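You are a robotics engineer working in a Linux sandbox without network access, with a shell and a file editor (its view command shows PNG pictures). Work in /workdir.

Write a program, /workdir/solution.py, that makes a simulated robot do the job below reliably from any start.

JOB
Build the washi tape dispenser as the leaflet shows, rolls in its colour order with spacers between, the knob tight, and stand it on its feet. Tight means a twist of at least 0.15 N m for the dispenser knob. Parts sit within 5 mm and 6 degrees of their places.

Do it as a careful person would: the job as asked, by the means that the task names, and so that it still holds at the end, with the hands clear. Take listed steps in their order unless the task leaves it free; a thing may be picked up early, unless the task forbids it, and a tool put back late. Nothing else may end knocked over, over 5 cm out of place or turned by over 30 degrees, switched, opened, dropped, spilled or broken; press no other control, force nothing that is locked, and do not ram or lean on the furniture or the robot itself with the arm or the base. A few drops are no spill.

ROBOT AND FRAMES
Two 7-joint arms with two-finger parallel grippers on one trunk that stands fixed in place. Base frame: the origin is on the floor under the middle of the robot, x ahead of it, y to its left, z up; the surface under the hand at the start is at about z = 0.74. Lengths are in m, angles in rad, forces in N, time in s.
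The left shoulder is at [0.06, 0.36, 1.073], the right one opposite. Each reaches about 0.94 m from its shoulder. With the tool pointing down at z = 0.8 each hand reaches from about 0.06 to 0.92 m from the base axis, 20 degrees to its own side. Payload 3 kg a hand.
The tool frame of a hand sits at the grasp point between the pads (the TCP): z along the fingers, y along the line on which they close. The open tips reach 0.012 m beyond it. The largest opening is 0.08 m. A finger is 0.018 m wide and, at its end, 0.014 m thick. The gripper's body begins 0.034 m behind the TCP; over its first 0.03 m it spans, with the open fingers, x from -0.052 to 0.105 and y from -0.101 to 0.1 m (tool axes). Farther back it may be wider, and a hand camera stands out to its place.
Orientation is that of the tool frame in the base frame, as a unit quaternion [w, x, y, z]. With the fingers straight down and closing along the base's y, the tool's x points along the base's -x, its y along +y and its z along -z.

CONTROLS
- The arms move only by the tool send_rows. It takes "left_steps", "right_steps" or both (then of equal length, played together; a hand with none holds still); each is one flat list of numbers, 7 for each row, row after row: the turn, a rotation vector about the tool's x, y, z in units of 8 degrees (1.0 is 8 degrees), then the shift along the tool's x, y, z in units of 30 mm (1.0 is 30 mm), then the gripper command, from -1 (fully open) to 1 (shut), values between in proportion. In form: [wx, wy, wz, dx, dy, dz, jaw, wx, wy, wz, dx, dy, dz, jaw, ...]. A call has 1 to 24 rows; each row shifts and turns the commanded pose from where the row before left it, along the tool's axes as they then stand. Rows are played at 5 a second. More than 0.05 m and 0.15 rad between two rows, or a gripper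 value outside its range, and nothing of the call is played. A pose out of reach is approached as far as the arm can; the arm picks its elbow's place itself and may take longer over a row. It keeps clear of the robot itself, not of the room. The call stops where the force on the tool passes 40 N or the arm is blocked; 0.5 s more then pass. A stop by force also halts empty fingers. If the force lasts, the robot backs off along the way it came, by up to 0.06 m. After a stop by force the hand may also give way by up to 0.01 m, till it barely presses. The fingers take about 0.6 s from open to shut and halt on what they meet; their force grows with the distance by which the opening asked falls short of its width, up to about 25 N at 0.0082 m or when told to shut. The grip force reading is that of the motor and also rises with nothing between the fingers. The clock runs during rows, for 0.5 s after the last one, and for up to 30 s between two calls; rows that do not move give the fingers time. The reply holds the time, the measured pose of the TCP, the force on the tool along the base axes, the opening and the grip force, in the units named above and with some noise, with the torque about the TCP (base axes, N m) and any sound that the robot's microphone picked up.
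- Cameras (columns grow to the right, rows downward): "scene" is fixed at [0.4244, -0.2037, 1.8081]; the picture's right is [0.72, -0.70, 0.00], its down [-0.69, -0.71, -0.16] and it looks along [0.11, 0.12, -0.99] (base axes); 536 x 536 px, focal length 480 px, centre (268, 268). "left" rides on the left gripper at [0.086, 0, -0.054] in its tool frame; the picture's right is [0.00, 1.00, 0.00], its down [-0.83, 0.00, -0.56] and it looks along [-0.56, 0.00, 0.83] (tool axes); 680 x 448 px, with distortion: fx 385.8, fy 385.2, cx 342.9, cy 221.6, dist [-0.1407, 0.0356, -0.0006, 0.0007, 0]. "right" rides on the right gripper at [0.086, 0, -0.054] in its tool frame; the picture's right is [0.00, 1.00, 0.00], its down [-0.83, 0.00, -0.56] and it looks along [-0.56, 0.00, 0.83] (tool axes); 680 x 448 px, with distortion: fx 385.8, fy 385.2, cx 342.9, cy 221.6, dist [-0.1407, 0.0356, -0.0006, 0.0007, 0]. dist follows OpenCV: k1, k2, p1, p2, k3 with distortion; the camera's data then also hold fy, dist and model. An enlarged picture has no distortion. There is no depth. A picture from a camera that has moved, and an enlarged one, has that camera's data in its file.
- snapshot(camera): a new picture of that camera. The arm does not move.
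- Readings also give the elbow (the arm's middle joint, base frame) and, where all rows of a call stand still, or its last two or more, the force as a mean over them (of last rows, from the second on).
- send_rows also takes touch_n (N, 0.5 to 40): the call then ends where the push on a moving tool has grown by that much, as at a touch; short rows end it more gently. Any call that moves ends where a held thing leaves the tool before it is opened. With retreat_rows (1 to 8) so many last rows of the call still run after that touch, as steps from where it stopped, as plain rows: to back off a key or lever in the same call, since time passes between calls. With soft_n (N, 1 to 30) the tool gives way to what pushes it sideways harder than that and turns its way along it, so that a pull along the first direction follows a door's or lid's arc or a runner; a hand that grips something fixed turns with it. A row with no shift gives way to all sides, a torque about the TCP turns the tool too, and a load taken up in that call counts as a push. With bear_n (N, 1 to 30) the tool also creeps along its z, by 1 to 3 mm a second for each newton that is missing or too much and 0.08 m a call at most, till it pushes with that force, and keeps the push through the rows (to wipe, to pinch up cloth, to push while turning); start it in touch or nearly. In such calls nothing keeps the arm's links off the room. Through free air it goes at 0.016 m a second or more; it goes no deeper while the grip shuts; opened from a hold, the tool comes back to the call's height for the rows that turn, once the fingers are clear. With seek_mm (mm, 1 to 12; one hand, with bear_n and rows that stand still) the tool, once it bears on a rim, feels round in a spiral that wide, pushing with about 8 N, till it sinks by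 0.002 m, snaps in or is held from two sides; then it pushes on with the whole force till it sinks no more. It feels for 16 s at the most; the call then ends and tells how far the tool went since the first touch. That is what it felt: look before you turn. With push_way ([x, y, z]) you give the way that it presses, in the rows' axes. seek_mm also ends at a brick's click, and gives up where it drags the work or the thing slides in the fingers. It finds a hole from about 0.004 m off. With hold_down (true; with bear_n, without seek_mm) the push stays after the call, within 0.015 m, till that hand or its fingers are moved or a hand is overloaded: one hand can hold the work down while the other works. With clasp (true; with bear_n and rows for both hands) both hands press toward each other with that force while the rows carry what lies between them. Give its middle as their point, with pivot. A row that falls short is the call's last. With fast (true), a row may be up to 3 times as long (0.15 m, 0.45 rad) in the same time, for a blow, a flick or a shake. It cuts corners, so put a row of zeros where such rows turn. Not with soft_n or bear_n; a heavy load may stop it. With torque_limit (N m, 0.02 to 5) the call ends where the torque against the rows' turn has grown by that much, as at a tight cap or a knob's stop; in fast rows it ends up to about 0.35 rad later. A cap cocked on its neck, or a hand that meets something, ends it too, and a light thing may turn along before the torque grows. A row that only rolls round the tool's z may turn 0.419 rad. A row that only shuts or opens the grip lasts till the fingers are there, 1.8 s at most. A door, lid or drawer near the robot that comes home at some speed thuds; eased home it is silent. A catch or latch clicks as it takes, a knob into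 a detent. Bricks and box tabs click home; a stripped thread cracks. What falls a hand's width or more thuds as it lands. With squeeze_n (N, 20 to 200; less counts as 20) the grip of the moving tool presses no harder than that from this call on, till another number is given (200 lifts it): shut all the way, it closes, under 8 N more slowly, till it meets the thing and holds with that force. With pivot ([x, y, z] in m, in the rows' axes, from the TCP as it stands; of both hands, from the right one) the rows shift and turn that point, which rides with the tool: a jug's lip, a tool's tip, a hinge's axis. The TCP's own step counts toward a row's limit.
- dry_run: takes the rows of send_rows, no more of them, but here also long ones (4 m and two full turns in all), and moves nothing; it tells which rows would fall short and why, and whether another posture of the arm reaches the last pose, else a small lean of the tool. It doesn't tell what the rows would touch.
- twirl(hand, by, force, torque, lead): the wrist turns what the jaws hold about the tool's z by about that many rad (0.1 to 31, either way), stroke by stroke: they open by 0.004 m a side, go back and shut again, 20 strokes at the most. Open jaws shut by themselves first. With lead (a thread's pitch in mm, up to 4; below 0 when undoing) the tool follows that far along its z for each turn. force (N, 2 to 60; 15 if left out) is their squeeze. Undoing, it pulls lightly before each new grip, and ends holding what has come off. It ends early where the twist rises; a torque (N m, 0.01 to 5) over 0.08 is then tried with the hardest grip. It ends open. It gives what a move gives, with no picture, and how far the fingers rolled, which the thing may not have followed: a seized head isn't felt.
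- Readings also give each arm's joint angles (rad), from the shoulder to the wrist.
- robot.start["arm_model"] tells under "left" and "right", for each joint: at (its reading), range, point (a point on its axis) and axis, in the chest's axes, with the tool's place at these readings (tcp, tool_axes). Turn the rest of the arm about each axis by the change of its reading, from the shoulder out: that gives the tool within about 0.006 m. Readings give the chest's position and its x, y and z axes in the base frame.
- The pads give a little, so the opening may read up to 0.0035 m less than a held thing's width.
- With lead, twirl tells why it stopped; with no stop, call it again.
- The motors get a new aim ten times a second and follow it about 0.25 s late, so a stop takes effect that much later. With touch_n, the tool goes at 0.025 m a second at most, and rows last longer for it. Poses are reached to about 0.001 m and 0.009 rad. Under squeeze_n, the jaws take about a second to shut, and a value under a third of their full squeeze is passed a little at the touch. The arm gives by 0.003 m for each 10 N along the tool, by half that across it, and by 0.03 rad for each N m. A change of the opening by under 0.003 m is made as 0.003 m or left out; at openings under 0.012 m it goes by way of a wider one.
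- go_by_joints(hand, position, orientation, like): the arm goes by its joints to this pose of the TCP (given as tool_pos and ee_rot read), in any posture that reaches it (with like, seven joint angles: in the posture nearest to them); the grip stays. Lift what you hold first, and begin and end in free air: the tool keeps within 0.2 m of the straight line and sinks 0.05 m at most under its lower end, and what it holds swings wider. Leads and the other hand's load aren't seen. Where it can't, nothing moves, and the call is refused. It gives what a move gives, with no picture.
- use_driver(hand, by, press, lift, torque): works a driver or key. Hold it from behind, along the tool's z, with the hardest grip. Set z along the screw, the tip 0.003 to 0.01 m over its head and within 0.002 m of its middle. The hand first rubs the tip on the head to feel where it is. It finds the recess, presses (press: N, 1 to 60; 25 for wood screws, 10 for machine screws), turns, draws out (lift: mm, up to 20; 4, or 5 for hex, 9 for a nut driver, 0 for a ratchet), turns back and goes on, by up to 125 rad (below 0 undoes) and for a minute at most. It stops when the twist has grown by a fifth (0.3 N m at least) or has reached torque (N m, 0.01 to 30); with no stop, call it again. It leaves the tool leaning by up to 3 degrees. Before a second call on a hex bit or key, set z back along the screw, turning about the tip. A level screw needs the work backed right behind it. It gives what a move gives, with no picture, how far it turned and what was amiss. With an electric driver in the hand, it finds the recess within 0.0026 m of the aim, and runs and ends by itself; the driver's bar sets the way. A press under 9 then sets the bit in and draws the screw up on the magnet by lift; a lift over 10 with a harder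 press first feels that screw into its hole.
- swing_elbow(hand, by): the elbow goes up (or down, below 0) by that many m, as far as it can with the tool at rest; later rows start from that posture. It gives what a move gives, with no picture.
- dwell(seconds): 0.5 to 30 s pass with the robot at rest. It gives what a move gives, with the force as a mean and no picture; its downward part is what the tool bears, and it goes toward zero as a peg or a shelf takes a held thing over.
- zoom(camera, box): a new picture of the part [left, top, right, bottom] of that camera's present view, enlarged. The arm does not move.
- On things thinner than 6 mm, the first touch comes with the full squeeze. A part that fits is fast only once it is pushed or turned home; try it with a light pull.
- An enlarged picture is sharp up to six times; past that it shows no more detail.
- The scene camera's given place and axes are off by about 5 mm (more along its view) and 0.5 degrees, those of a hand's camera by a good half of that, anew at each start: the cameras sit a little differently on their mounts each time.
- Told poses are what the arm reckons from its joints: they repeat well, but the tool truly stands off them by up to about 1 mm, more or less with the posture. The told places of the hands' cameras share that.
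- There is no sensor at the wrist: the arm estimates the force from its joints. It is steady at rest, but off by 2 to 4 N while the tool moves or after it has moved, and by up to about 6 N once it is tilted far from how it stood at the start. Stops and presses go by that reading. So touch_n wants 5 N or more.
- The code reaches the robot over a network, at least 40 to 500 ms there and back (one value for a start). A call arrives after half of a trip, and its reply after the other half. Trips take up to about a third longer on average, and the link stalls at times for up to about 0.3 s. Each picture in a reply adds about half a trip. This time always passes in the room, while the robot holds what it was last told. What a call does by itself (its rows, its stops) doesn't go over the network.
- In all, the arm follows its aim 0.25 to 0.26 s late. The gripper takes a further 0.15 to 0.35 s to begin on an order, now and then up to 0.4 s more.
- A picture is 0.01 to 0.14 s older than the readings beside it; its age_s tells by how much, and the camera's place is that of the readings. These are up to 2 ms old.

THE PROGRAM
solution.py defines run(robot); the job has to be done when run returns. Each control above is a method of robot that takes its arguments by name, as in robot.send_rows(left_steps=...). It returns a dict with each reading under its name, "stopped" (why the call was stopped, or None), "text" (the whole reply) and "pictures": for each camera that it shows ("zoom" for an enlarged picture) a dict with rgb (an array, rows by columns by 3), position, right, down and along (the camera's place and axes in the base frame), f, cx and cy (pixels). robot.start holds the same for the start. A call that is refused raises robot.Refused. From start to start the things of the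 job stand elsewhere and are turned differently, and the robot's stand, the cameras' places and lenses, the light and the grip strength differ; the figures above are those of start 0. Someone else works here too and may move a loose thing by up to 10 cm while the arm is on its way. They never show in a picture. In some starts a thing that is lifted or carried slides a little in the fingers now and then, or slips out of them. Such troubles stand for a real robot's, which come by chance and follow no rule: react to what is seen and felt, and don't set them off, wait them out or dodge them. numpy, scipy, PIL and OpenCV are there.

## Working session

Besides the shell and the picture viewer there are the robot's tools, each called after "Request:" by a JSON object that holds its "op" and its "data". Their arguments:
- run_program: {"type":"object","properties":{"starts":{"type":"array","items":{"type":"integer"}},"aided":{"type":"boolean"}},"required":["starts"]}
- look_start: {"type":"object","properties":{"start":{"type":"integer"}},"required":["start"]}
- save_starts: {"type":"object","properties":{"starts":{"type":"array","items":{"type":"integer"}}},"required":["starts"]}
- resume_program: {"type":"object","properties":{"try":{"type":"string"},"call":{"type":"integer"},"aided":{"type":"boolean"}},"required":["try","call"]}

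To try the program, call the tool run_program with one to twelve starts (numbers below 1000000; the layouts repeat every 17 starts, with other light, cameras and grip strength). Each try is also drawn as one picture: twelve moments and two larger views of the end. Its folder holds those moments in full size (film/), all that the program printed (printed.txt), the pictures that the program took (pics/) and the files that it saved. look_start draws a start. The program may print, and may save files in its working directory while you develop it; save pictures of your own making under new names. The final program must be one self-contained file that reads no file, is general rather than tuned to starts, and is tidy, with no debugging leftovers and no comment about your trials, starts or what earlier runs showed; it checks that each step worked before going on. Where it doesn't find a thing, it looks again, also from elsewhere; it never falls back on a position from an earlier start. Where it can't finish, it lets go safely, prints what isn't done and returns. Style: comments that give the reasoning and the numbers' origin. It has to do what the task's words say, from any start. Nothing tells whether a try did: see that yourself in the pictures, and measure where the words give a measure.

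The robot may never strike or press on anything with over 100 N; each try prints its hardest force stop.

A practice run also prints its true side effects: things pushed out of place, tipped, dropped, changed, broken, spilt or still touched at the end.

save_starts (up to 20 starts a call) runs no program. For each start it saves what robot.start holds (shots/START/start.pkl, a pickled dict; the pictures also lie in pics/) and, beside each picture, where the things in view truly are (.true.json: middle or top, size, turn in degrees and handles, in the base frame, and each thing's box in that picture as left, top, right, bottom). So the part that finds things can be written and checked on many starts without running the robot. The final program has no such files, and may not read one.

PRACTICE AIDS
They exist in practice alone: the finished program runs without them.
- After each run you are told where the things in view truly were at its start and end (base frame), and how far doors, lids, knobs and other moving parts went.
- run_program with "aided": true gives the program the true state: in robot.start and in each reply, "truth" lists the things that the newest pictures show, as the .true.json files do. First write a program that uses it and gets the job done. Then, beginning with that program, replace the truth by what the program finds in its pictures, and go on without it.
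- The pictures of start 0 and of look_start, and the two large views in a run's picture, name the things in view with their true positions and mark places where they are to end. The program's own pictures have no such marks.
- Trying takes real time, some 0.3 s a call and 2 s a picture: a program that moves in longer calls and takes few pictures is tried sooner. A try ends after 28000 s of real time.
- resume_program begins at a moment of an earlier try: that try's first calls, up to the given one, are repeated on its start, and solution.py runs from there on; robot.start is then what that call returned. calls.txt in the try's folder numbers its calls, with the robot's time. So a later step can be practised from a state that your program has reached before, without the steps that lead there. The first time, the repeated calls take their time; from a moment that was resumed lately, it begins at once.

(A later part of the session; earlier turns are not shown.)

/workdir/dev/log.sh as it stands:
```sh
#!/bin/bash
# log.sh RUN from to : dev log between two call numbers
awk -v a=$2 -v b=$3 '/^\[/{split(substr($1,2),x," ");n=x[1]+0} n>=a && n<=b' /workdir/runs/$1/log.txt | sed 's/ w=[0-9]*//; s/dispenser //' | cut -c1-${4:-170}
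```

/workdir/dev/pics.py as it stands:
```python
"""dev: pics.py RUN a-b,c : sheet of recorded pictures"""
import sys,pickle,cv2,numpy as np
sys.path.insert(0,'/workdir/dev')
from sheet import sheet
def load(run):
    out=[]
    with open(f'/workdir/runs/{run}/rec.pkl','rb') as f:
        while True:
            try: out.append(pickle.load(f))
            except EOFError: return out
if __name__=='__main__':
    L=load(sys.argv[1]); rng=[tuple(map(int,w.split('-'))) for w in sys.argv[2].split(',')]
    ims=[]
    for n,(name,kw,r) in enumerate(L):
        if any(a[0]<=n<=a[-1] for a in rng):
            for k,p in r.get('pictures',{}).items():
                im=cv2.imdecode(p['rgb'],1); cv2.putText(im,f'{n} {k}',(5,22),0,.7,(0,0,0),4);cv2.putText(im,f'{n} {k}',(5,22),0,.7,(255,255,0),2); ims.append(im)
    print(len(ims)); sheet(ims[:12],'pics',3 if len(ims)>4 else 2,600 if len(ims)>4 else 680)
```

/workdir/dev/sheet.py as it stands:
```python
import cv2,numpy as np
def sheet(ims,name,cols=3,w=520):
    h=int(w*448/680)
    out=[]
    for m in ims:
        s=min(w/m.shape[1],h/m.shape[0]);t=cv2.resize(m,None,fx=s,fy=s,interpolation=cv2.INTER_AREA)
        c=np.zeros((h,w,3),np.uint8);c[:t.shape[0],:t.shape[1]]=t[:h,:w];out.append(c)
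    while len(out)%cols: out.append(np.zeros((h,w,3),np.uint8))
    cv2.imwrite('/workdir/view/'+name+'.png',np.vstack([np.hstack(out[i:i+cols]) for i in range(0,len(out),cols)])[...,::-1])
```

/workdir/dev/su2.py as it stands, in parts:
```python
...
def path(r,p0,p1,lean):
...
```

```bash
cd /workdir; for s in 0 1 3 7 8 9 10 11 12 13 14 16; do echo "== $s"; awk '/plan_grasp/{p=$5" "$6} /fit (measure_held|fetch|see_axle)/{l=$0; sub(/.*\[/,"",l); sub(/\]/,"",l); split(l,v," "); d=sqrt(v[1]^2+v[2]^2+v[3]^2); q=substr($3,3)+0; if((d>2.5 && $2=="measure_held") || q<0.72 || d>12) print "   ",p,$0} /^[a-zA-Z]/&&!/wall/{print} /!/{print substr($0,1,150)}' runs/014_start$s/log.txt; done
```

```text
== 0
== 1
    side [       fit measure_held q=0.82 c=1.00 moved [-4.8 -0.6 -2.9]
    knob [672.9       fit measure_held q=0.68 c=1.00 moved [ 0.3  0.3 -0.1]
   ! 238 ["stopped in row 6 (left hand): the force on the tool changed by as much as was asked; the commanded pose now lies on the row's line, as far 
   ! 309 ['left hand out of reach, approached as far as the arm can: row 6 (row 6: joint 7 at its end (1 is at the shoulder); short by 0.001 m and 0.1
   ! 310 ['left hand out of reach, approached as far as the arm can: row 1 (row 1: joint 7 at its end (1 is at the shoulder); short by 0.001 m and 0.1
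   ! 311 ['left hand out of reach, approached as far as the arm can: row 1 (row 1: joint 7 at its end (1 is at the shoulder); short by 0.001 m and 0.1
   ! 314 ["stopped in row 5 (left hand): the force on the tool changed by as much as was asked; the commanded pose now lies on the row's line, as far 
stand the dispenser on its feet: the fingers missed the axle
   ! 317 ['left hand out of reach, approached as far as the arm can: row 1 (row 1: joint 2, 7 at its end (1 is at the shoulder); short by 0.001 m and 
   ! 326 ['left hand out of reach, approached as far as the arm can: row 8 (row 8: joint 7 at its end (1 is at the shoulder); short by 0.001 m and 0.0
    knob [672.9       fit see_axle q=0.00 c=0.57 moved [-10.7  -1.3  -0. ]
   ! 329 ['left hand out of reach, approached as far as the arm can: row 2 (row 2: joint 7 at its end (1 is at the shoulder); short by 0.012 m and 0.1
stand the dispenser on its feet: the axle has moved
   ! 331 ['left hand out of reach, approached as far as the arm can: row 1 (row 1: joint 7 at its end (1 is at the shoulder); short by 0.025 m and 0.0
   ! 332 ['left hand out of reach, approached as far as the arm can: row 1 (row 1: joint 7 at its end (1 is at the shoulder); short by 0.008 m and 0.1
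stand the dispenser on its feet: the fingers missed the axle
   ! 340 ['left hand out of reach, approached as far as the arm can: row 1 (row 1: joint 7 at its end (1 is at the shoulder); short by 0.007 m and 0.1
stand the dispenser on its feet: the fingers missed the axle
Stopped: the fingers missed the axle. Not done: stand the dispenser on its feet.
   ! 349 ['left hand out of reach, approached as far as the arm can: row 9 (row 9: joint 2, 7 at its end (1 is at the shoulder); short by 0.03 m and 0
== 3
    side [       fit fetch q=0.58 c=0.89 moved [1.  5.3 0.2]
== 7
fit the orange roll: the fingers missed the part
    orange roll       fit fetch q=0.00 c=0.10 moved [  3.4 -15.8  -0.6]
    spacer 4       fit measure_held q=0.90 c=1.00 moved [-0.9 -0.3 -5.4]
    side [       fit measure_held q=0.80 c=0.66 moved [-4.4  1.3 -1.8]
    side [       fit measure_held q=0.88 c=0.85 moved [-3.1  0.4 -1.6]
    knob [789.4       fit measure_held q=0.00 c=0.59 moved [ 0.5 -0.2 -0.8]
fit the knob: the part cannot be made out in the fingers
    knob [789.       fit see_axle q=0.67 c=0.79 moved [-0.5  0.5  0.4]
    knob [789.       fit see_axle q=0.68 c=0.70 moved [ 0.1 -0.6 -0.1]
   ! 331 ['stopped in row 24 (left hand): the held thing left the tool; the commanded pose is now the measured one']
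Stopped: the axle was not found standing. Not done: stand the dispenser on its feet.
== 8
   ! 37 ["stopped in row 1 (right hand): the force on the tool changed by as much as was asked; the commanded pose now lies on the row's line, as far 
   ! 52 ['heard: thud']
fit the knob: the knob missed the stud
== 9
   ! 51 ['heard: thud']
   ! 167 ["stopped in row 6 (right hand): the force on the tool changed by as much as was asked; the commanded pose now lies on the row's line, as far
fit the spacer 5: the ring caught on the axle's shoulder
fit the spacer 5: the part is not in its seat
Stopped: the spacer 5 was not found. Not done: fit the spacer 5; fit the purple roll; fit the rail; fit the side; fit the knob; tighten the knob; stand the dispenser on its feet.
== 10
           fit see_axle q=0.95 c=0.98 moved [ -6.7 -10.5  -3.9]
== 11
           fit see_axle q=0.64 c=0.90 moved [ 0.1 -0.3 -0.1]
set the axle between the trays: the axle has moved
           fit see_axle q=0.62 c=0.91 moved [ 6.9  4.2 -0.6]
set the axle between the trays: the axle has moved
           fit see_axle q=0.63 c=0.90 moved [ 7.1  4.1 -0.6]
set the axle between the trays: the axle has moved
   ! 105 ["stopped in row 7 (right hand): the force on the tool changed by as much as was asked; the commanded pose now lies on the row's line, as far
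fit the spacer 2: the ring caught on the axle's shoulder
   ! 118 ["stopped in row 7 (right hand): the force on the tool changed by as much as was asked; the commanded pose now lies on the row's line, as far
fit the spacer 2: the ring caught on the axle's shoulder
fit the spacer 2: the part is not in its seat
Stopped: the spacer 2 was not found. Not done: fit the spacer 2; fit the yellow roll; fit the spacer 3; fit the green roll; fit the spacer 4; fit the blue roll; fit the spacer 5; fit the purple roll; fit the rail; fit the side; fit the knob; tighten the knob; stand the dispenser on its feet.
== 12
   ! 55 ['heard: thud']
tighten the knob: the side cannot be made out
   ! 334 ['left hand out of reach, approached as far as the arm can: row 6 (row 6: joint 7 at its end (1 is at the shoulder); short by 0.015 m and 0.0
   ! 335 ['left hand out of reach, approached as far as the arm can: row 1 (row 1: joint 7 at its end (1 is at the shoulder); short by 0.02 m and 0.12
   ! 336 ['left hand out of reach, approached as far as the arm can: row 5 (row 5: joint 7 at its end (1 is at the shoulder); short by 0.032 m and 0.0
   ! 337 ['left hand out of reach, approached as far as the arm can: row 1 (row 1: joint 7 at its end (1 is at the shoulder); short by 0.015 m and 0.1
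   ! 339 ['left hand out of reach, approached as far as the arm can: row 1 (row 1: joint 7 at its end (1 is at the shoulder); short by 0.005 m and 0.0
stand the dispenser on its feet: the fingers missed the axle
   ! 343 ['left hand out of reach, approached as far as the arm can: row 2 (row 2: joint 7 at its end (1 is at the shoulder); short by 0.003 m and 0.0
   ! 344 ['left hand out of reach, approached as far as the arm can: row 3 (row 3: joint 7 at its end (1 is at the shoulder); short by 0.02 m and 0.05
   ! 345 ['left hand out of reach, approached as far as the arm can: row 1 (row 1: joint 7 at its end (1 is at the shoulder); short by 0.018 m and 0.1
   ! 346 ['left hand out of reach, approached as far as the arm can: row 3 (row 3: joint 7 at its end (1 is at the shoulder); short by 0.011 m and 0.0
   ! 347 ['left hand out of reach, approached as far as the arm can: row 1 (row 1: joint 7 at its end (1 is at the shoulder); short by 0.019 m and 0.1
    knob [767.5       fit see_axle q=0.00 c=0.93 moved [ 1.7 -0.2  0. ]
   ! 349 ['left hand out of reach, approached as far as the arm can: row 1 (row 1: joint 7 at its end (1 is at the shoulder); short by 0.01 m and 0.12
   ! 350 ['left hand out of reach, approached as far as the arm can: row 1 (row 1: joint 7 at its end (1 is at the shoulder); short by 0.012 m and 0.1
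   ! 352 ['left hand out of reach, approached as far as the arm can: row 1 (row 1: joint 7 at its end (1 is at the shoulder); short by 0.028 m and 0.0
   ! 353 ['left hand out of reach, approached as far as the arm can: row 1 (row 1: joint 7 at its end (1 is at the shoulder); short by 0.016 m and 0.1
   ! 356 ['left hand out of reach, approached as far as the arm can: row 9 (row 9: joint 2, 7 at its end (1 is at the shoulder); short by 0.005 m and 
stand the dispenser on its feet: the axle has moved
   ! 361 ['left hand out of reach, approached as far as the arm can: row 1 (row 1: joint 2, 7 at its end (1 is at the shoulder); short by 0.017 m and 
   ! 362 ['left hand out of reach, approached as far as the arm can: row 9 (row 9: joint 7 at its end (1 is at the shoulder); short by 0.012 m and 0.0
   ! 363 ['left hand out of reach, approached as far as the arm can: row 2 (row 2: joint 7 at its end (1 is at the shoulder); short by 0.008 m and 0.0
    knob [767.5       fit see_axle q=0.00 c=0.89 moved [ 1.4 -0.6  0. ]
   ! 365 ['left hand out of reach, approached as far as the arm can: row 1 (row 1: joint 7 at its end (1 is at the shoulder); short by 0.009 m and 0.1
   ! 366 ['left hand out of reach, approached as far as the arm can: row 1 (row 1: joint 7 at its end (1 is at the shoulder); short by 0.011 m and 0.1
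   ! 368 ['left hand out of reach, approached as far as the arm can: row 1 (row 1: joint 7 at its end (1 is at the shoulder); short by 0.027 m and 0.0
   ! 369 ['left hand out of reach, approached as far as the arm can: row 1 (row 1: joint 7 at its end (1 is at the shoulder); short by 0.014 m and 0.1
   ! 372 ['left hand out of reach, approached as far as the arm can: row 10 (row 10: joint 7 at its end (1 is at the shoulder); short by 0.013 m and 0
stand the dispenser on its feet: the axle has moved
   ! 377 ['left hand out of reach, approached as far as the arm can: row 1 (row 1: joint 2, 7 at its end (1 is at the shoulder); short by 0.017 m and 
   ! 378 ['left hand out of reach, approached as far as the arm can: row 9 (row 9: joint 7 at its end (1 is at the shoulder); short by 0.031 m and 0.0
   ! 379 ['left hand out of reach, approached as far as the arm can: row 2 (row 2: joint 7 at its end (1 is at the shoulder); short by 0.02 m and 0.12
    knob [767.5       fit see_axle q=0.00 c=0.91 moved [-0.7 -1.  -0.1]
   ! 381 ['left hand out of reach, approached as far as the arm can: row 1 (row 1: joint 7 at its end (1 is at the shoulder); short by 0.009 m and 0.1
   ! 382 ['left hand out of reach, approached as far as the arm can: row 1 (row 1: joint 7 at its end (1 is at the shoulder); short by 0.011 m and 0.1
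   ! 384 ['left hand out of reach, approached as far as the arm can: row 1 (row 1: joint 7 at its end (1 is at the shoulder); short by 0.027 m and 0.0
   ! 385 ['left hand out of reach, approached as far as the arm can: row 1 (row 1: joint 7 at its end (1 is at the shoulder); short by 0.014 m and 0.1
   ! 388 ['left hand out of reach, approached as far as the arm can: row 10 (row 10: joint 2, 7 at its end (1 is at the shoulder); short by 0.013 m an
stand the dispenser on its feet: the axle has moved
Stopped: the axle has moved. Not done: stand the dispenser on its feet.
   ! 392 ['left hand out of reach, approached as far as the arm can: row 1 (row 1: joint 2, 7 at its end (1 is at the shoulder); short by 0.017 m and 
== 13
    side [       fit fetch q=0.65 c=0.89 moved [ 1.6  6.7 -0.3]
    side [       fit measure_held q=0.95 c=0.96 moved [ 3.4 -1.  -3.5]
    knob [834.2       fit fetch q=0.00 c=0.00 moved [0. 0. 0.]
   ! 239 ["stopped in row 6 (left hand): the force on the tool changed by as much as was asked; the commanded pose now lies on the row's line, as far 
== 14
   ! 55 ['heard: thud']
    yellow roll       fit measure_held q=0.93 c=0.90 moved [ 0.3  0.2 -5.7]
    side [       fit fetch q=0.68 c=0.89 moved [ 4.4  4.5 -2.3]
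    side [       fit measure_held q=0.93 c=1.00 moved [ 3.6 -0.  -3. ]
tighten the knob: the side cannot be made out
    knob [811.5       fit see_axle q=0.73 c=0.91 moved [-12.7  -1.8  -0.6]
    knob [811.5       fit see_axle q=0.71 c=0.90 moved [-0.2  1.7 -0.3]
    knob [811.5       fit see_axle q=0.70 c=0.79 moved [ 0.7 -0.2 -1.2]
== 16
   ! 308 ['left hand out of reach, approached as far as the arm can: row 8 (row 8: joint 7 at its end (1 is at the shoulder); short by 0.001 m and 0.1
   ! 309 ['left hand out of reach, approached as far as the arm can: row 1 (row 1: joint 7 at its end (1 is at the shoulder); short by 0.001 m and 0.1
   ! 310 ['left hand out of reach, approached as far as the arm can: row 1 (row 1: joint 7 at its end (1 is at the shoulder); short by 0.001 m and 0.1
   ! 319 ['left hand out of reach, approached as far as the arm can: row 8 (row 8: joint 7 at its end (1 is at the shoulder); short by 0.001 m and 0.0
    knob [744.4       fit see_axle q=0.37 c=0.62 moved [-11.8  -4.1  -1.1]
   ! 322 ['left hand out of reach, approached as far as the arm can: row 8 (row 8: joint 2, 7 at its end (1 is at the shoulder); short by 0.014 m and 
stand the dispenser on its feet: the axle has moved
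   ! 326 ['left hand out of reach, approached as far as the arm can: row 1 (row 1: joint 2, 7 at its end (1 is at the shoulder); short by 0.028 m and 
   ! 327 ['left hand out of reach, approached as far as the arm can: row 1 (row 1: joint 2, 7 at its end (1 is at the shoulder); short by 0.013 m and 
stand the dispenser on its feet: the fingers missed the axle
   ! 335 ['left hand out of reach, approached as far as the arm can: row 1 (row 1: joint 2, 7 at its end (1 is at the shoulder); short by 0.012 m and 
stand the dispenser on its feet: the fingers missed the axle
   ! 343 ['left hand out of reach, approached as far as the arm can: row 1 (row 1: joint 2, 7 at its end (1 is at the shoulder); short by 0.014 m and 
stand the dispenser on its feet: the fingers missed the axle
Stopped: the fingers missed the axle. Not done: stand the dispenser on its feet.
   ! 350 ["left hand out of reach, approached as far as the arm can: row 4 (row 4: the arm would meet the robot's body; short by 0.022 m and 0.035 rad
   ! 351 ['left hand out of reach, approached as far as the arm can: row 3 (row 3: joint 2, 7 at its end (1 is at the shoulder); short by 0.033 m and 
```

```bash
cd /workdir; for s in 1 7 13 14 0 3; do echo "== $s"; awk '/plan_grasp/{printf "\n   %s %s:",$5,$6} /fit measure_held/{l=$0; sub(/.*\[/,"",l); printf " [%s",l} /\] measure_held/{l=$0; sub(/.*measure_held/,"",l); sub(/true.*/,"",l); printf " =>%s", l}' runs/014_start$s/log.txt | cut -c1-260; done
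```

```text
== 1

   pink roll: [0.2 0.4 0. ] => [ 0.6  0.5 -0.2] axis [-0.3  0.1] 
   spacer 1: [ 0.5 -0.5  0.6] => [ 0.5 -0.6 -1. ] axis [-0.7 -0.6] 
   orange roll: [ 0.2  0.4 -0.1] => [ 0.1  0.4 -0.4] axis [-0.3 -0.1] 
   spacer 2: [ 0.5 -0.7  1.2] => [ 0.6 -0.6 -1.3] axis [-0.6 -0.4] 
   yellow roll: [0.3 0.4 0.5] => [-0.1  0.5 -0.7] axis [-0. -0.] 
   spacer 3: [ 0.5 -0.3  1.1] => [ 0.7 -0.6 -0.7] axis [-0.6 -0.3] 
   green roll: [0.3 0.4 0.5] => [ 0.3  0.5 -0.5] axis [-0.3 -0. ] 
   spacer 4: [0.6 0.6 1.2] => [-0.4 -0.6 -1. ] axis [-0.6 -0.5] 
   blue roll: [-0.7  0.9  1. ] => [-0.1  0.5 -0.7] axis [-0.1 -0.1] 
   spacer 5: [ 0.5 -0.2  0.7] => [-0.1 -0.6 -0.7] axis [-0.5 -0.4] 
   purple roll: [0.2 0.5 0.6] => [ 0.4  0.5 -0.1] axis [-0.3 -0.2] 
   rail [668.6: [-0.4  0.3  1. ] => [ 0.2  0.5 -0.3] axis [-0.3  0.1]  [-0.5  0.   0.5] => [ 0.9  0.5 -0.7] axis [0. 0.]  [-0.2 -0.   0.1] => [ 1.1  0.5 -0.9] axis [ 0.1 -0. ] 
   side [: [-4.8 -0.6 -2.9] => [ 4.8 -0.6  2.7] axis [ 0.5 -0.2]  [ 0.  0. -0.] => [ 4.8 -0.5  2.7] axis [ 0.6 -0.1] 
   knob [672.9: [ 0.3  0.3 -0.1] => [ 0.   0.4 -0.2] axis [-0.4 -0.1]  [0.1 0.1 0. ] => [ 0.   0.5 -0.2] axis [-0.3 -0.2] 
== 7

   pink roll: [ 0.5 -0.2  0.4] => [-0.2  0.  -0.6] axis [-0.4 -0.1] 
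   spacer 1: [-1.  -0.8  1.4] => [ 0.9  0.8 -0.8] axis [-0.3 -0.4] 
   orange roll:
   orange roll:
   orange roll: [0.  0.  0.5] => [-0.2 -0.  -0.1] axis [-0.1 -0.1] 
   spacer 2: [-0.9 -0.1  0.8] => [0.2 0.8 0. ] axis [-0.2 -0.4] 
   yellow roll: [-0.   0.   0.8] => [ 0.1 -0.  -0.2] axis [-0.2 -0.4] 
   spacer 3: [-0.9  0.2  0.7] => [0.2 0.8 0.4] axis [-0.1 -0.4] 
   green roll: [ 0.1 -0.   0.3] => [-0.1  0.  -0.1] axis [-0.3 -0.1] 
   spacer 4: [-0.9 -0.3 -5.4] => [0.8 0.9 6.9] axis [-0.2 -0.3] 
   blue roll: [ 0.1 -0.   0.9] => [-0.7 -0.  -1. ] axis [-0.4 -0.1] 
   spacer 5: [-0.9 -0.2  1. ] => [0.7 0.8 0.2] axis [-0.5 -0.4] 
   purple roll: [0.  0.  0.7] => [-0.4  0.  -0.4] axis [-0.2 -0. ] 
   rail [780.9: [0.2 0.2 0.1] => [-0.8  0.  -0.1] axis [0.  0.1]  [-0.1  0.1  0.1] => [-0.6  0.1 -0.2] axis [0.1 0.1]  [-0.1  0.   0.1] => [-0.4  0.1 -0.3] axis [0.2 0.1] 
   side [: [-4.4  1.3 -1.8] => [4.7 0.8 2.2] axis [ 0.5 -0.4]  [-3.1  0.4 -1.6] => [8.1 0.9 3.8] axis [2.2 0.3]  [-0.   0.   0.1] => [8.1 1.  3.7] axis [2.2 0.3] 
   knob [789.4: [ 0.5 -0.2 -0.8]
   knob [789.: [ 0.3 -0.  -0.1] => [-0.3  0.1 -0.2] axis [-0.4 -0.2]  [0.  0.1 0.1] => [-0.2  0.2 -0.3] axis [-0.4  0. ] 
== 13

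   pink roll: [-0.4  0.   0.1] => [-0.4 -0.2 -0.1] axis [-0.  0.] 
   spacer 1: [0.9 0.2 0.1] => [ 0.  -0.9 -0.4] axis [-0.1 -0.3] 
   orange roll: [-0.2 -0.1  1.1] => [ 0.1 -0.2 -0.7] axis [-0.2  0. ] 
   spacer 2: [ 0.8 -0.3  0.6] => [-0.2 -0.9 -1.2] axis [-0.2 -0.2] 
   yellow roll: [-0.5  0.1  0.1] => [ 1.1 -0.1 -0.3] axis [-0.3  0.3] 
   spacer 3: [ 0.9 -0.3  0.3] => [-0.3 -1.  -0.7] axis [-0.4 -0.5] 
   green roll: [-0.3 -0.   0.9] => [-0.1 -0.2 -1.2] axis [-0.3 -0. ] 
   spacer 4: [ 0.7 -0.2  0.7] => [ 0.3 -0.8 -0.8] axis [-0.  -0.5] 
   blue roll: [-0.1 -0.1  0.3] => [ 0.  -0.2 -0. ] axis [-0.1  0.1] 
   spacer 5: [ 0.6 -0.8  0.1] => [ 0.2 -0.8 -0.4] axis [-0.3 -0.4] 
   purple roll: [ 0.  -0.2  0.8] => [-0.4 -0.2 -0.7] axis [-0.   0.2] 
   rail [859.6: [-0.1 -0.3  0.4] => [ 0.1 -0.2 -0.8] axis [-1.1  0. ]  [-0.4 -0.   0.3] => [ 0.7 -0.1 -1.1] axis [-0.9  0. ]  [-0.2 -0.   0.1] => [ 0.9 -0.2 -1.2] axis [-0.9 -0. ] 
   side [: [ 3.4 -1.  -3.5] => [-3.4 -0.9  4.1] axis [ 0.3 -0.6]  [ 0.  0. -0.] => [-3.4 -0.9  4.1] axis [ 0.4 -0.5] 
   knob [834.2:
   knob [781.1: [-0.3 -0.1 -0.4] => [ 0.3 -0.2 -0.2] axis [-0.2  0. ]  [-0.1  0.   0.1] => [ 0.3 -0.2 -0.4] axis [-0.3 -0.2] 
== 14

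   pink roll: [0.3 0.2 0.5] => [-0.4  0.3  2.3] axis [-0.4 -0.3] 
   spacer 1: [-0.5 -0.1  1.1] => [-0.3  0.4 -1.1] axis [-0.8 -0.8] 
   orange roll: [0.  0.3 0.6] => [-0.3  0.3  2. ] axis [-0.6 -0.1] 
   spacer 2: [-0.4 -0.1  0.7] => [ 0.6  0.3 -0.8] axis [-0.3 -0.4] 
   yellow roll: [ 0.3  0.2 -5.7] => [-0.1  0.3  8.9] axis [-1.1 -0.1] 
   spacer 3: [-0.5  0.1  0.4] => [-0.5  0.4 -0.7] axis [-0.5 -0.9] 
   green roll: [0.3 0.1 0.3] => [-0.7  0.3  2.7] axis [-0.3 -0. ] 
   spacer 4: [-0.3  0.2  1.2] => [-0.4  0.3 -1.6] axis [-0.3 -0.3] 
   blue roll: [0.3 0.2 0.4] => [-0.2  0.3  2.5] axis [-0.5  0. ] 
   spacer 5: [-0.2  0.3  0.5] => [-0.4  0.3 -1.3] axis [-0.7 -0.2] 
   purple roll: [0.2 0.3 0.4] => [-0.4  0.3  2.1] axis [-0.4 -0.2] 
   rail [825.3: [-0.3  0.3  1. ] => [-0.2  0.3 -1.7] axis [-0.2  0.1]  [-0.5  0.   0.4] => [ 0.5  0.4 -2.1] axis [-0.   0.1]  [-0.1 -0.   0.1] => [ 0.6  0.3 -2.2] axis [-0.   0.1] 
   side [: [ 3.6 -0.  -3. ] => [-3.3  0.3  2.8] axis [ 0.  -0.3]  [ 0. -0.  0.] => [-3.3  0.3  2.8] axis [ 0.  -0.5] 
   knob [811.5: [ 0.3  0.1 -0.9] => [-0.3  0.2  2.6] axis [-0.   0.1]  [ 0.2 -0.  -0.1] => [-0.5  0.3  2.7] axis [-0.3  0.2] 
== 0

   pink roll: [ 0.2  0.4 -0.3] => [-0.1  0.4 -0.2] axis [-0.2 -0.3] 
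   spacer 1: [ 0.1 -0.2  0.6] => [ 0.4 -0.2  1. ] axis [-0.5 -0.1] 
   orange roll: [ 0.4  0.3 -0.1] => [-0.   0.4 -0.1] axis [-0.4 -0.2] 
   spacer 2: [ 0.1 -0.4  0.8] => [ 0.3 -0.3  1.1] axis [-0.7 -0.2] 
   yellow roll: [0.2 0.4 0. ] => [-0.5  0.4 -0.6] axis [-0.3 -0.5] 
   spacer 3: [ 0.2 -0.5  1.2] => [ 0.8 -0.4  0.8] axis [-0.6 -0.2] 
   green roll: [0.3 0.4 0.2] => [ 0.   0.4 -0.5] axis [-0.  -0.3] 
   spacer 4: [ 0.2 -0.1  0.4] => [ 0.6 -0.2  0.8] axis [-0.5 -0. ] 
   blue roll: [-0.   0.6 -0.1] => [-0.5  0.4 -0.6] axis [-0.2 -0.5] 
   spacer 5: [0.4 0.1 0.7] => [-0.4 -0.3  0.8] axis [-0.6 -0.2] 
   purple roll: [0.5 0.3 0.3] => [0.2 0.5 0.2] axis [-0.2 -0.1] 
   rail [818.2: [-0.1  0.6  1.1] => [ 1.1  0.5 -0.5] axis [-0.1 -0.2]  [-0.2  0.1  0.2] => [ 1.4  0.6 -0.7] axis [ 0.1 -0.3]  [-0.2  0.   0.1] => [ 1.7  0.6 -0.8] axis [ 0.1 -0.3] 
   side [: [ 0.4 -0.3 -0.8] => [-0.4 -0.2  0.1] axis [ 0.2 -0.2]  [-0.  0.  0.] => [-0.4 -0.2  0.1] axis [ 0.3 -0.2] 
   knob [805.7: [ 0.1  0.7 -0.6] => [0.1 0.6 0.1] axis [ 0.  -0.3]  [ 0.3 -0.1 -0.2] => [-0.2  0.7  0.2] axis [-0.2 -0.5] 
== 3

   pink roll: [ 0.  -0.   0.7] => [-0.2 -0.  -1.1] axis [-0.4 -0.1] 
   spacer 1: [-0.5 -0.4  1. ] => [ 0.1  0.4 -1.9] axis [-0.3 -0.2] 
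   orange roll: [-0.  -0.   0.5] => [-0.9 -0.  -0.4] axis [-0.3 -0.3] 
   spacer 2: [-0.4  0.   1. ] => [ 0.4  0.4 -1. ] axis [-0.5 -0.2] 
   yellow roll: [ 0.3 -0.2  0.5] => [-0.8 -0.  -0.8] axis [-0.1 -0.2] 
   spacer 3: [-0.4 -0.1  0.8] => [ 0.1  0.4 -1.7] axis [-0.4 -0.3] 
   green roll: [ 0.1 -0.1  0.4] => [-0.7 -0.  -0.4] axis [-0.2 -0.4] 
   spacer 4: [-0.5 -0.3  0.4] => [ 0.6  0.4 -1.2] axis [-0.3 -0.4] 
   blue roll: [ 0.2 -0.1  0.6] => [-1.5 -0.  -0.7] axis [-0.2 -0.2] 
   spacer 5: [-0.5 -0.3  0.7] => [ 0.8  0.4 -1. ] axis [-0.4 -0.3] 
   purple roll: [ 0.2 -0.2  0.6] => [-0.2 -0.  -0.3] axis [-0.1  0.1] 
   rail [787.8: [-0.2  0.2  0.6] => [-0.1 -0.  -0.6] axis [ 0.1 -0. ]  [-0.3  0.1  0.2] => [ 0.2  0.  -0.8] axis [ 0.1 -0.1]  [-0.  0.  0.] => [ 0.3 -0.  -0.8] axis [ 0.1 -0.1] 
   side [:
   side [: [ 0.2  0.4 -0.2] => [-0.2  0.2  0.1] axis [-0.8 -1.1]  [ 0.2 -0.1 -0.1] => [-0.2  0.3  0.2] axis [ 0.5 -0.2] 
   knob [783.7: [-0.3  0.2 -0.3] => [-0.  -0.1 -0.1] axis [-0.4 -0.8]  [0.1 0.1 0.1] => [-0.  -0.  -0.2] axis [-0.5 -0.9] 
```

```bash
cd /workdir; dev/log.sh 014_start8 232 262 200; dev/log.sh 014_start12 280 296;  dev/log.sh 014_start14 290 305; python dev/replay.py 014_start7 243-257; cp view/rep.png view/r1.png;  python dev/replay.py 014_start12 stroke,see_axle,270-300
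```

```text
[232 t=377] close left True 0.0291 F -0.5
      fit measure_held q=0.91 c=1.00 moved [-0.2 -0.  -1. ]
[234 t=381] measure_held [-0.5 -0.2  0.2] axis [-0.2  0.3] true knob d=[-0.5  0.6 -2.9] yaw -112.0 tilt 0
      fit see_axle q=0.93 c=0.79 moved [-0.7 -0.2 -2.8]
[234 t=381] see_axle True [644.6 -53.5 740. ] yaw -10.7 tilt 0.0 true axle d=[-0.  -0.1 -0. ] yaw -100.0 tilt 0
      fit close_up q=0.92 c=1.00 moved [-0.8  0.8 -0.2]
[235 t=381] close_up [643.8 -52.6 739.8] yaw -10.7 tilt 0.0
      fit measure_held q=0.87 c=1.00 moved [ 0.1  0.  -0. ]
[237 t=383] measure_held [-0.6 -0.1  0.2] axis [-0.2  0. ] true knob d=[ 0.4  0.1 -2.4] yaw -112.0 tilt 0
[241 t=387] correct err [-0.44  0.94 -0.94]
[242 t=388] lower left 4.1 F 5.0
fit the knob: the knob missed the stud
[246 t=397] plan_grasp knob [787.9 167.4 742.4] yaw 0.0 tilt 0.0 heading -15 (0, 0.046)
      fit fetch q=0.99 c=1.00 moved [-0.5 -0.3 -0.5]
[251 t=404] close left True 0.0291 F 0.6
      fit measure_held q=0.87 c=1.00 moved [-0.1 -0.2 -0.4]
[253 t=408] measure_held [-0.1 -0.2 -0.2] axis [-0.3 -0.1] true knob d=[ 0.1  0.  -3.2] yaw -112.0 tilt 0
      fit see_axle q=0.94 c=0.80 moved [ 0.4 -0.3 -2.8]
[253 t=408] see_axle True [645.  -53.8 740. ] yaw -10.6 tilt 0.0 true axle d=[ 0.3 -0.4  0. ] yaw -100.0 tilt 0
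      fit close_up q=0.92 c=1.00 moved [-0.8  0.9 -0.2]
[254 t=408] close_up [644.2 -52.9 739.8] yaw -10.6 tilt 0.0
      fit measure_held q=0.91 c=1.00 moved [ 0.1  0.  -0. ]
[256 t=410] measure_held [-0.1 -0.1 -0.2] axis [-0.3 -0.1] true knob d=[-0.6  0.2 -2.5] yaw -112.0 tilt 0
[257 t=412] correct err [ 0.07 -0.13 -0.44]
[258 t=413] lower left 0.0 F 1.3
      fit is_seated q=0.94 c=1.00 moved [-0.7  0.7 -2. ]
[261 t=416] is_seated knob True ======
      fit see_axle q=0.95 c=0.84 moved [-0.8  0.5 -1.8]
[280 t=443] close left True 0.0292 F -0.6
      fit stroke q=0.43 c=1.00 moved [-3.6  1.4  0.4]
tighten the knob: the side cannot be made out
      fit see_axle q=0.92 c=0.89 moved [-1.8  3.8 -2.2]
[289 t=459] see_axle True [624.8 -70.9 740. ] yaw -46.5 tilt 0.0 true axle d=[-1.2 -1.2  0. ] yaw -137.0 tilt 0
[293 t=466] close left True 0.029 F 0.4
      fit stroke q=0.89 c=0.88 moved [-0.9  0.9 -1.1]
[291 t=456] close left True 0.0286 F -1.6
      fit stroke q=0.55 c=1.00 moved [-6.  -5.9 -1.5]
tighten the knob: the side cannot be made out
      fit see_axle q=0.73 c=0.91 moved [-12.7  -1.8  -0.6]
[300 t=473] see_axle True [661.7 -25.3 740. ] yaw -23.9 tilt 0.0 true axle d=[-2.6  2.9  0. ] yaw -114.0 tilt 0
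[304 t=480] close left True 0.0287 F -0.8
      fit stroke q=0.84 c=0.90 moved [-1.7  0.8  0.1]
6 fits
5 fits
```

View /workdir/view/r1.png

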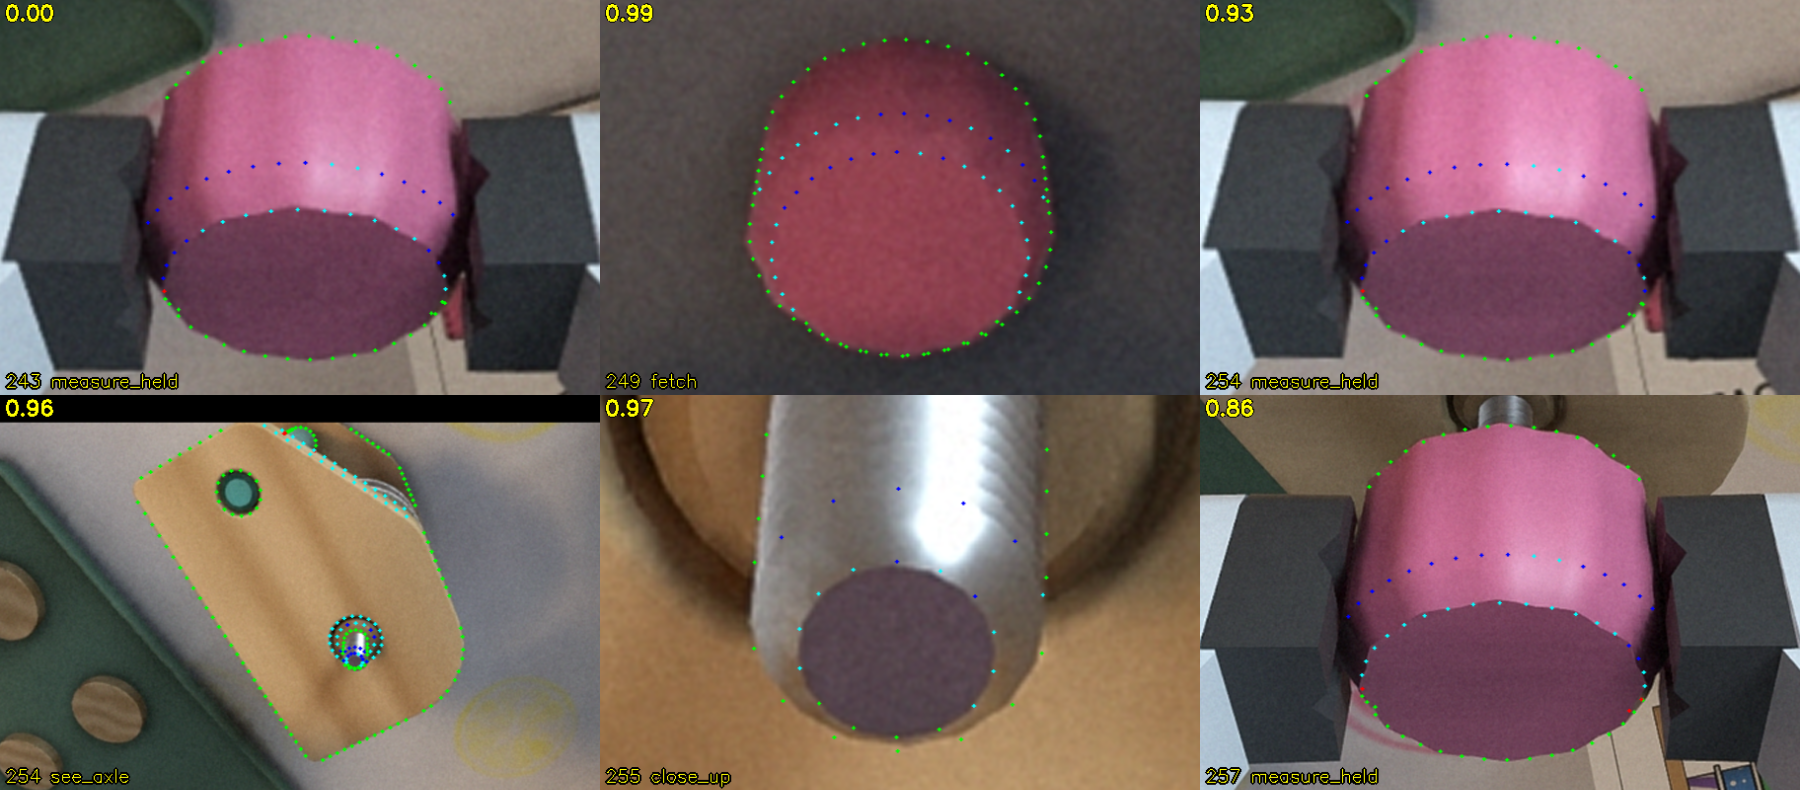

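View /workdir/view/rep.png

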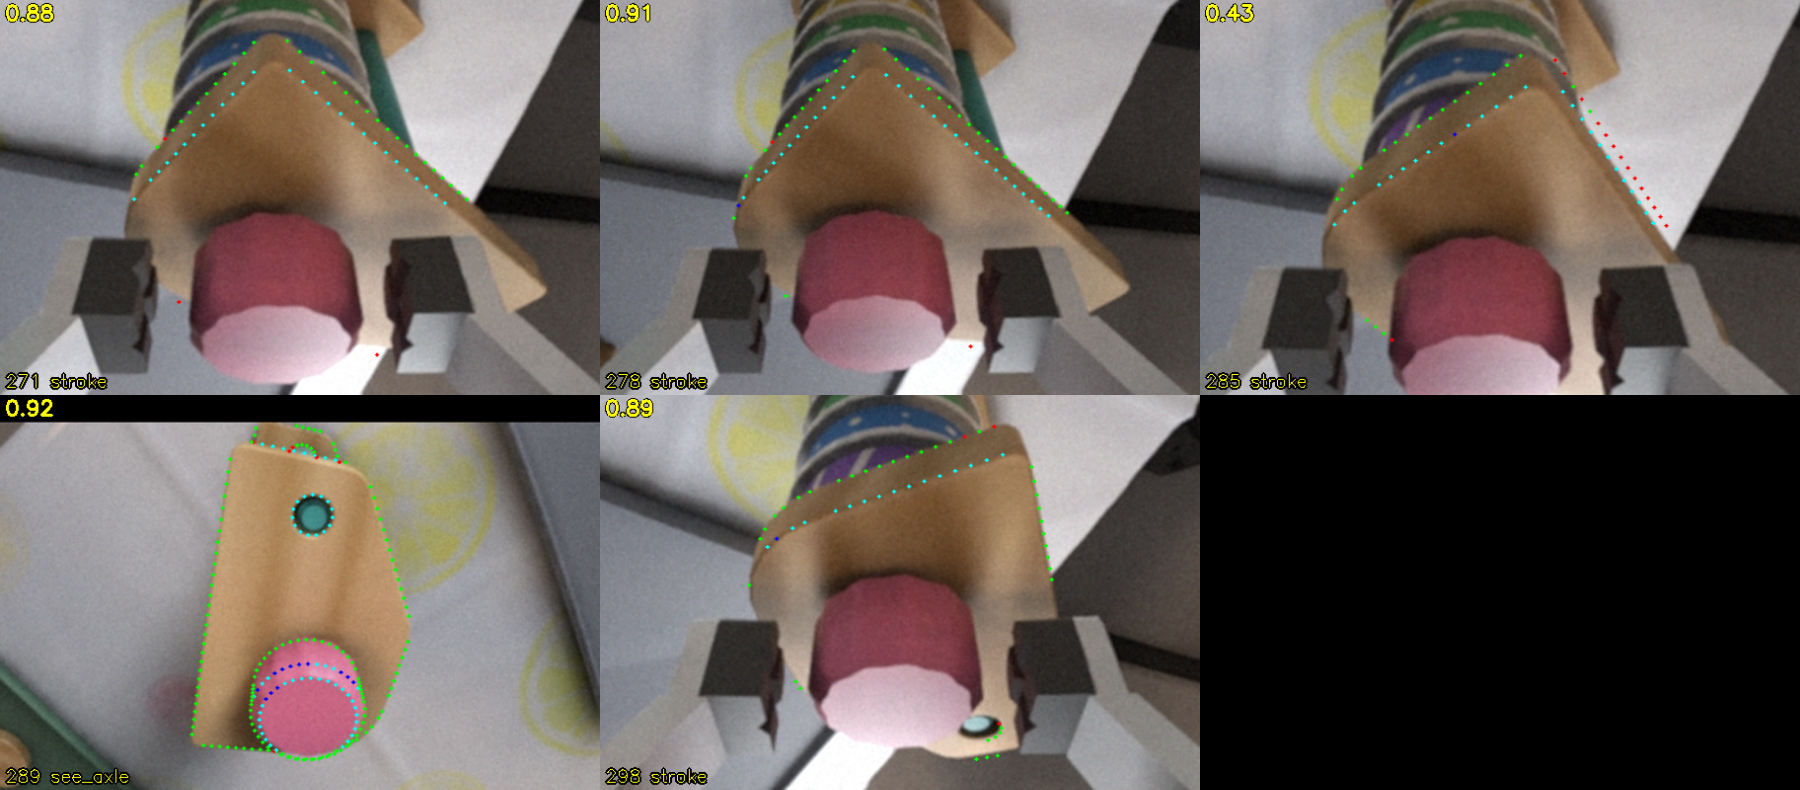

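```bash
cd /workdir; ls runs/014_start0 runs/014_start0/film; python - <<'EOF'
import sys
sys.path.insert(0,'dev')
from pics import load
L=load('014_start0')
for n in (313,len(L)-1):
    while L[n][0]=='send_rows': n-=1
    print(n,L[n][0])
    for t in L[n][2]['truth']:
        if any(w in t['name'] for w in('knob','axle','side','rail')): print('  ',t)
print(L[n][2]['text'])
EOF
tail -25 runs/014_start0/log.txt | cut -c1-200
```

```text
runs/014_start0:
cal.pkl
calls.txt
film
film.png
log.txt
pics
printed.txt
rec.pkl
solution.py

runs/014_start0/film:
00_0s.png
01_26s.png
02_55s.png
03_93s.png
04_118s.png
05_149s.png
06_189s.png
07_237s.png
08_295s.png
09_407s.png
10_503s.png
11_601s.png
313 snapshot
   {'name': 'dispenser axle', 'centre': [0.653, -0.032, 0.808], 'size': [0.056, 0.089, 0.136], 'yaw': 136.0, 'tilt': 0, 'foot_top_z': [0.74, 0.876]}
   {'name': 'tape rail', 'centre': [0.671, -0.005, 0.802], 'size': [0.013, 0.013, 0.123], 'yaw': 149.0, 'tilt': 0, 'foot_top_z': [0.741, 0.864]}
   {'name': 'dispenser side', 'centre': [0.654, -0.032, 0.861], 'size': [0.056, 0.089, 0.009], 'yaw': 135.0, 'tilt': 0, 'foot_top_z': [0.856, 0.865]}
   {'name': 'dispenser knob', 'centre': [0.646, -0.042, 0.874], 'size': [0.03, 0.03, 0.018], 'yaw': 121.0, 'tilt': 0, 'foot_top_z': [0.865, 0.883]}
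338 snapshot
   {'name': 'dispenser axle', 'centre': [0.652, -0.077, 0.768], 'size': [0.056, 0.089, 0.136], 'yaw': -122.0, 'tilt': 90, 'foot_top_z': [0.74, 0.796]}
   {'name': 'tape rail', 'centre': [0.644, -0.046, 0.761], 'size': [0.013, 0.013, 0.123], 'yaw': -68.0, 'tilt': 90, 'foot_top_z': [0.753, 0.77]}
   {'name': 'dispenser side', 'centre': [0.604, -0.098, 0.768], 'size': [0.056, 0.089, 0.009], 'yaw': 127.0, 'tilt': 90, 'foot_top_z': [0.74, 0.797]}
   {'name': 'dispenser knob', 'centre': [0.597, -0.116, 0.77], 'size': [0.03, 0.03, 0.018], 'yaw': 115.0, 'tilt': 90, 'foot_top_z': [0.752, 0.788]}
taken
      fit stroke q=0.97 c=0.94 moved [-0.2  0.6  0.1]
[281 t=482 w=1415] stroke (10, 4.886921905584122) False q7 -3.499 [648.9 -46.  740. ] yaw -20.4 tilt 0.0 true dispenser knob d=[-0.1  0.   1. ] yaw -73.0 tilt 0
[283 t=487 w=1434] close left True 0.0291 F -0.3
      fit stroke q=0.91 c=0.97 moved [-1.5  0.4 -0. ]
[289 t=496 w=1551] stroke (10, 4.886921905584122) False q7 -3.482 [647.4 -45.6 740. ] yaw -20.6 tilt 0.0 true dispenser knob d=[-1.6  0.4  1. ] yaw 7.0 tilt 0
[291 t=502 w=1585] close left True 0.0289 F 1.1
      fit stroke q=0.97 c=0.94 moved [-1.6  1.5  0.2]
[297 t=510 w=1687] stroke (10, 4.886921905584122) False q7 -3.498 [645.8 -44.1 740. ] yaw -22.2 tilt 0.0 true dispenser knob d=[-1.2  0.9  2. ] yaw 87.0 tilt 0
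[299 t=516 w=1706] close left True 0.0293 F -0.1
      fit stroke q=0.98 c=0.92 moved [-0.1  1.3 -0.2]
[304 t=524 w=1807] stroke (10, 4.886921905584122) True q7 -3.485 [645.7 -42.8 740. ] yaw -92.4 tilt 0.0 true dispenser knob d=[-0.3  0.2  3. ] yaw 168.0 tilt 0
[306 t=527 w=1826] close left True 0.0291 F 0.1
      fit stroke q=0.98 c=1.00 moved [ 0.1  1.  -0.2]
[313 t=538 w=1979] stroke (26, 0.7853981633974483) True q7 -3.508 [645.9 -41.8 740. ] yaw -135.7 tilt 0.0 true dispenser knob d=[-0.1  0.2  3. ] yaw 121.0 tilt 0
      fit see_axle q=0.98 c=0.94 moved [ 1.6 -0.   0.2]
[318 t=552 w=1999] see_axle True [647.4 -41.8 740. ] yaw -136.0 tilt 0.0 true dispenser axle d=[2.  0.3 0. ] yaw 136.0 tilt 0
[321 t=558 w=2014] close left True 0.0291 F 1.0
      fit see_axle q=0.96 c=0.87 moved [-0.4  0.8 -0.3]
[326 t=568 w=2109] see_axle True [650.  -52.2 740. ] yaw -10.3 tilt 0.0 true dispenser axle d=[0.3 1.1 0. ] yaw -98.0 tilt 0
      fit see_axle q=0.95 c=0.88 moved [-0.1  0.2  0.3]
[328 t=570 w=2114] see_axle True [650.  -51.9 740. ] yaw -10.4 tilt 0.0 true dispenser axle d=[0.3 1.4 0. ] yaw -98.0 tilt 0
[331 t=580 w=2130] close left True 0.0289 F 0.4
      fit is_standing q=0.94 c=0.91 moved [-0.7 -0.1 -3.8]
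[338 t=596 w=2246] is_standing True
end wall 13:31:50
```

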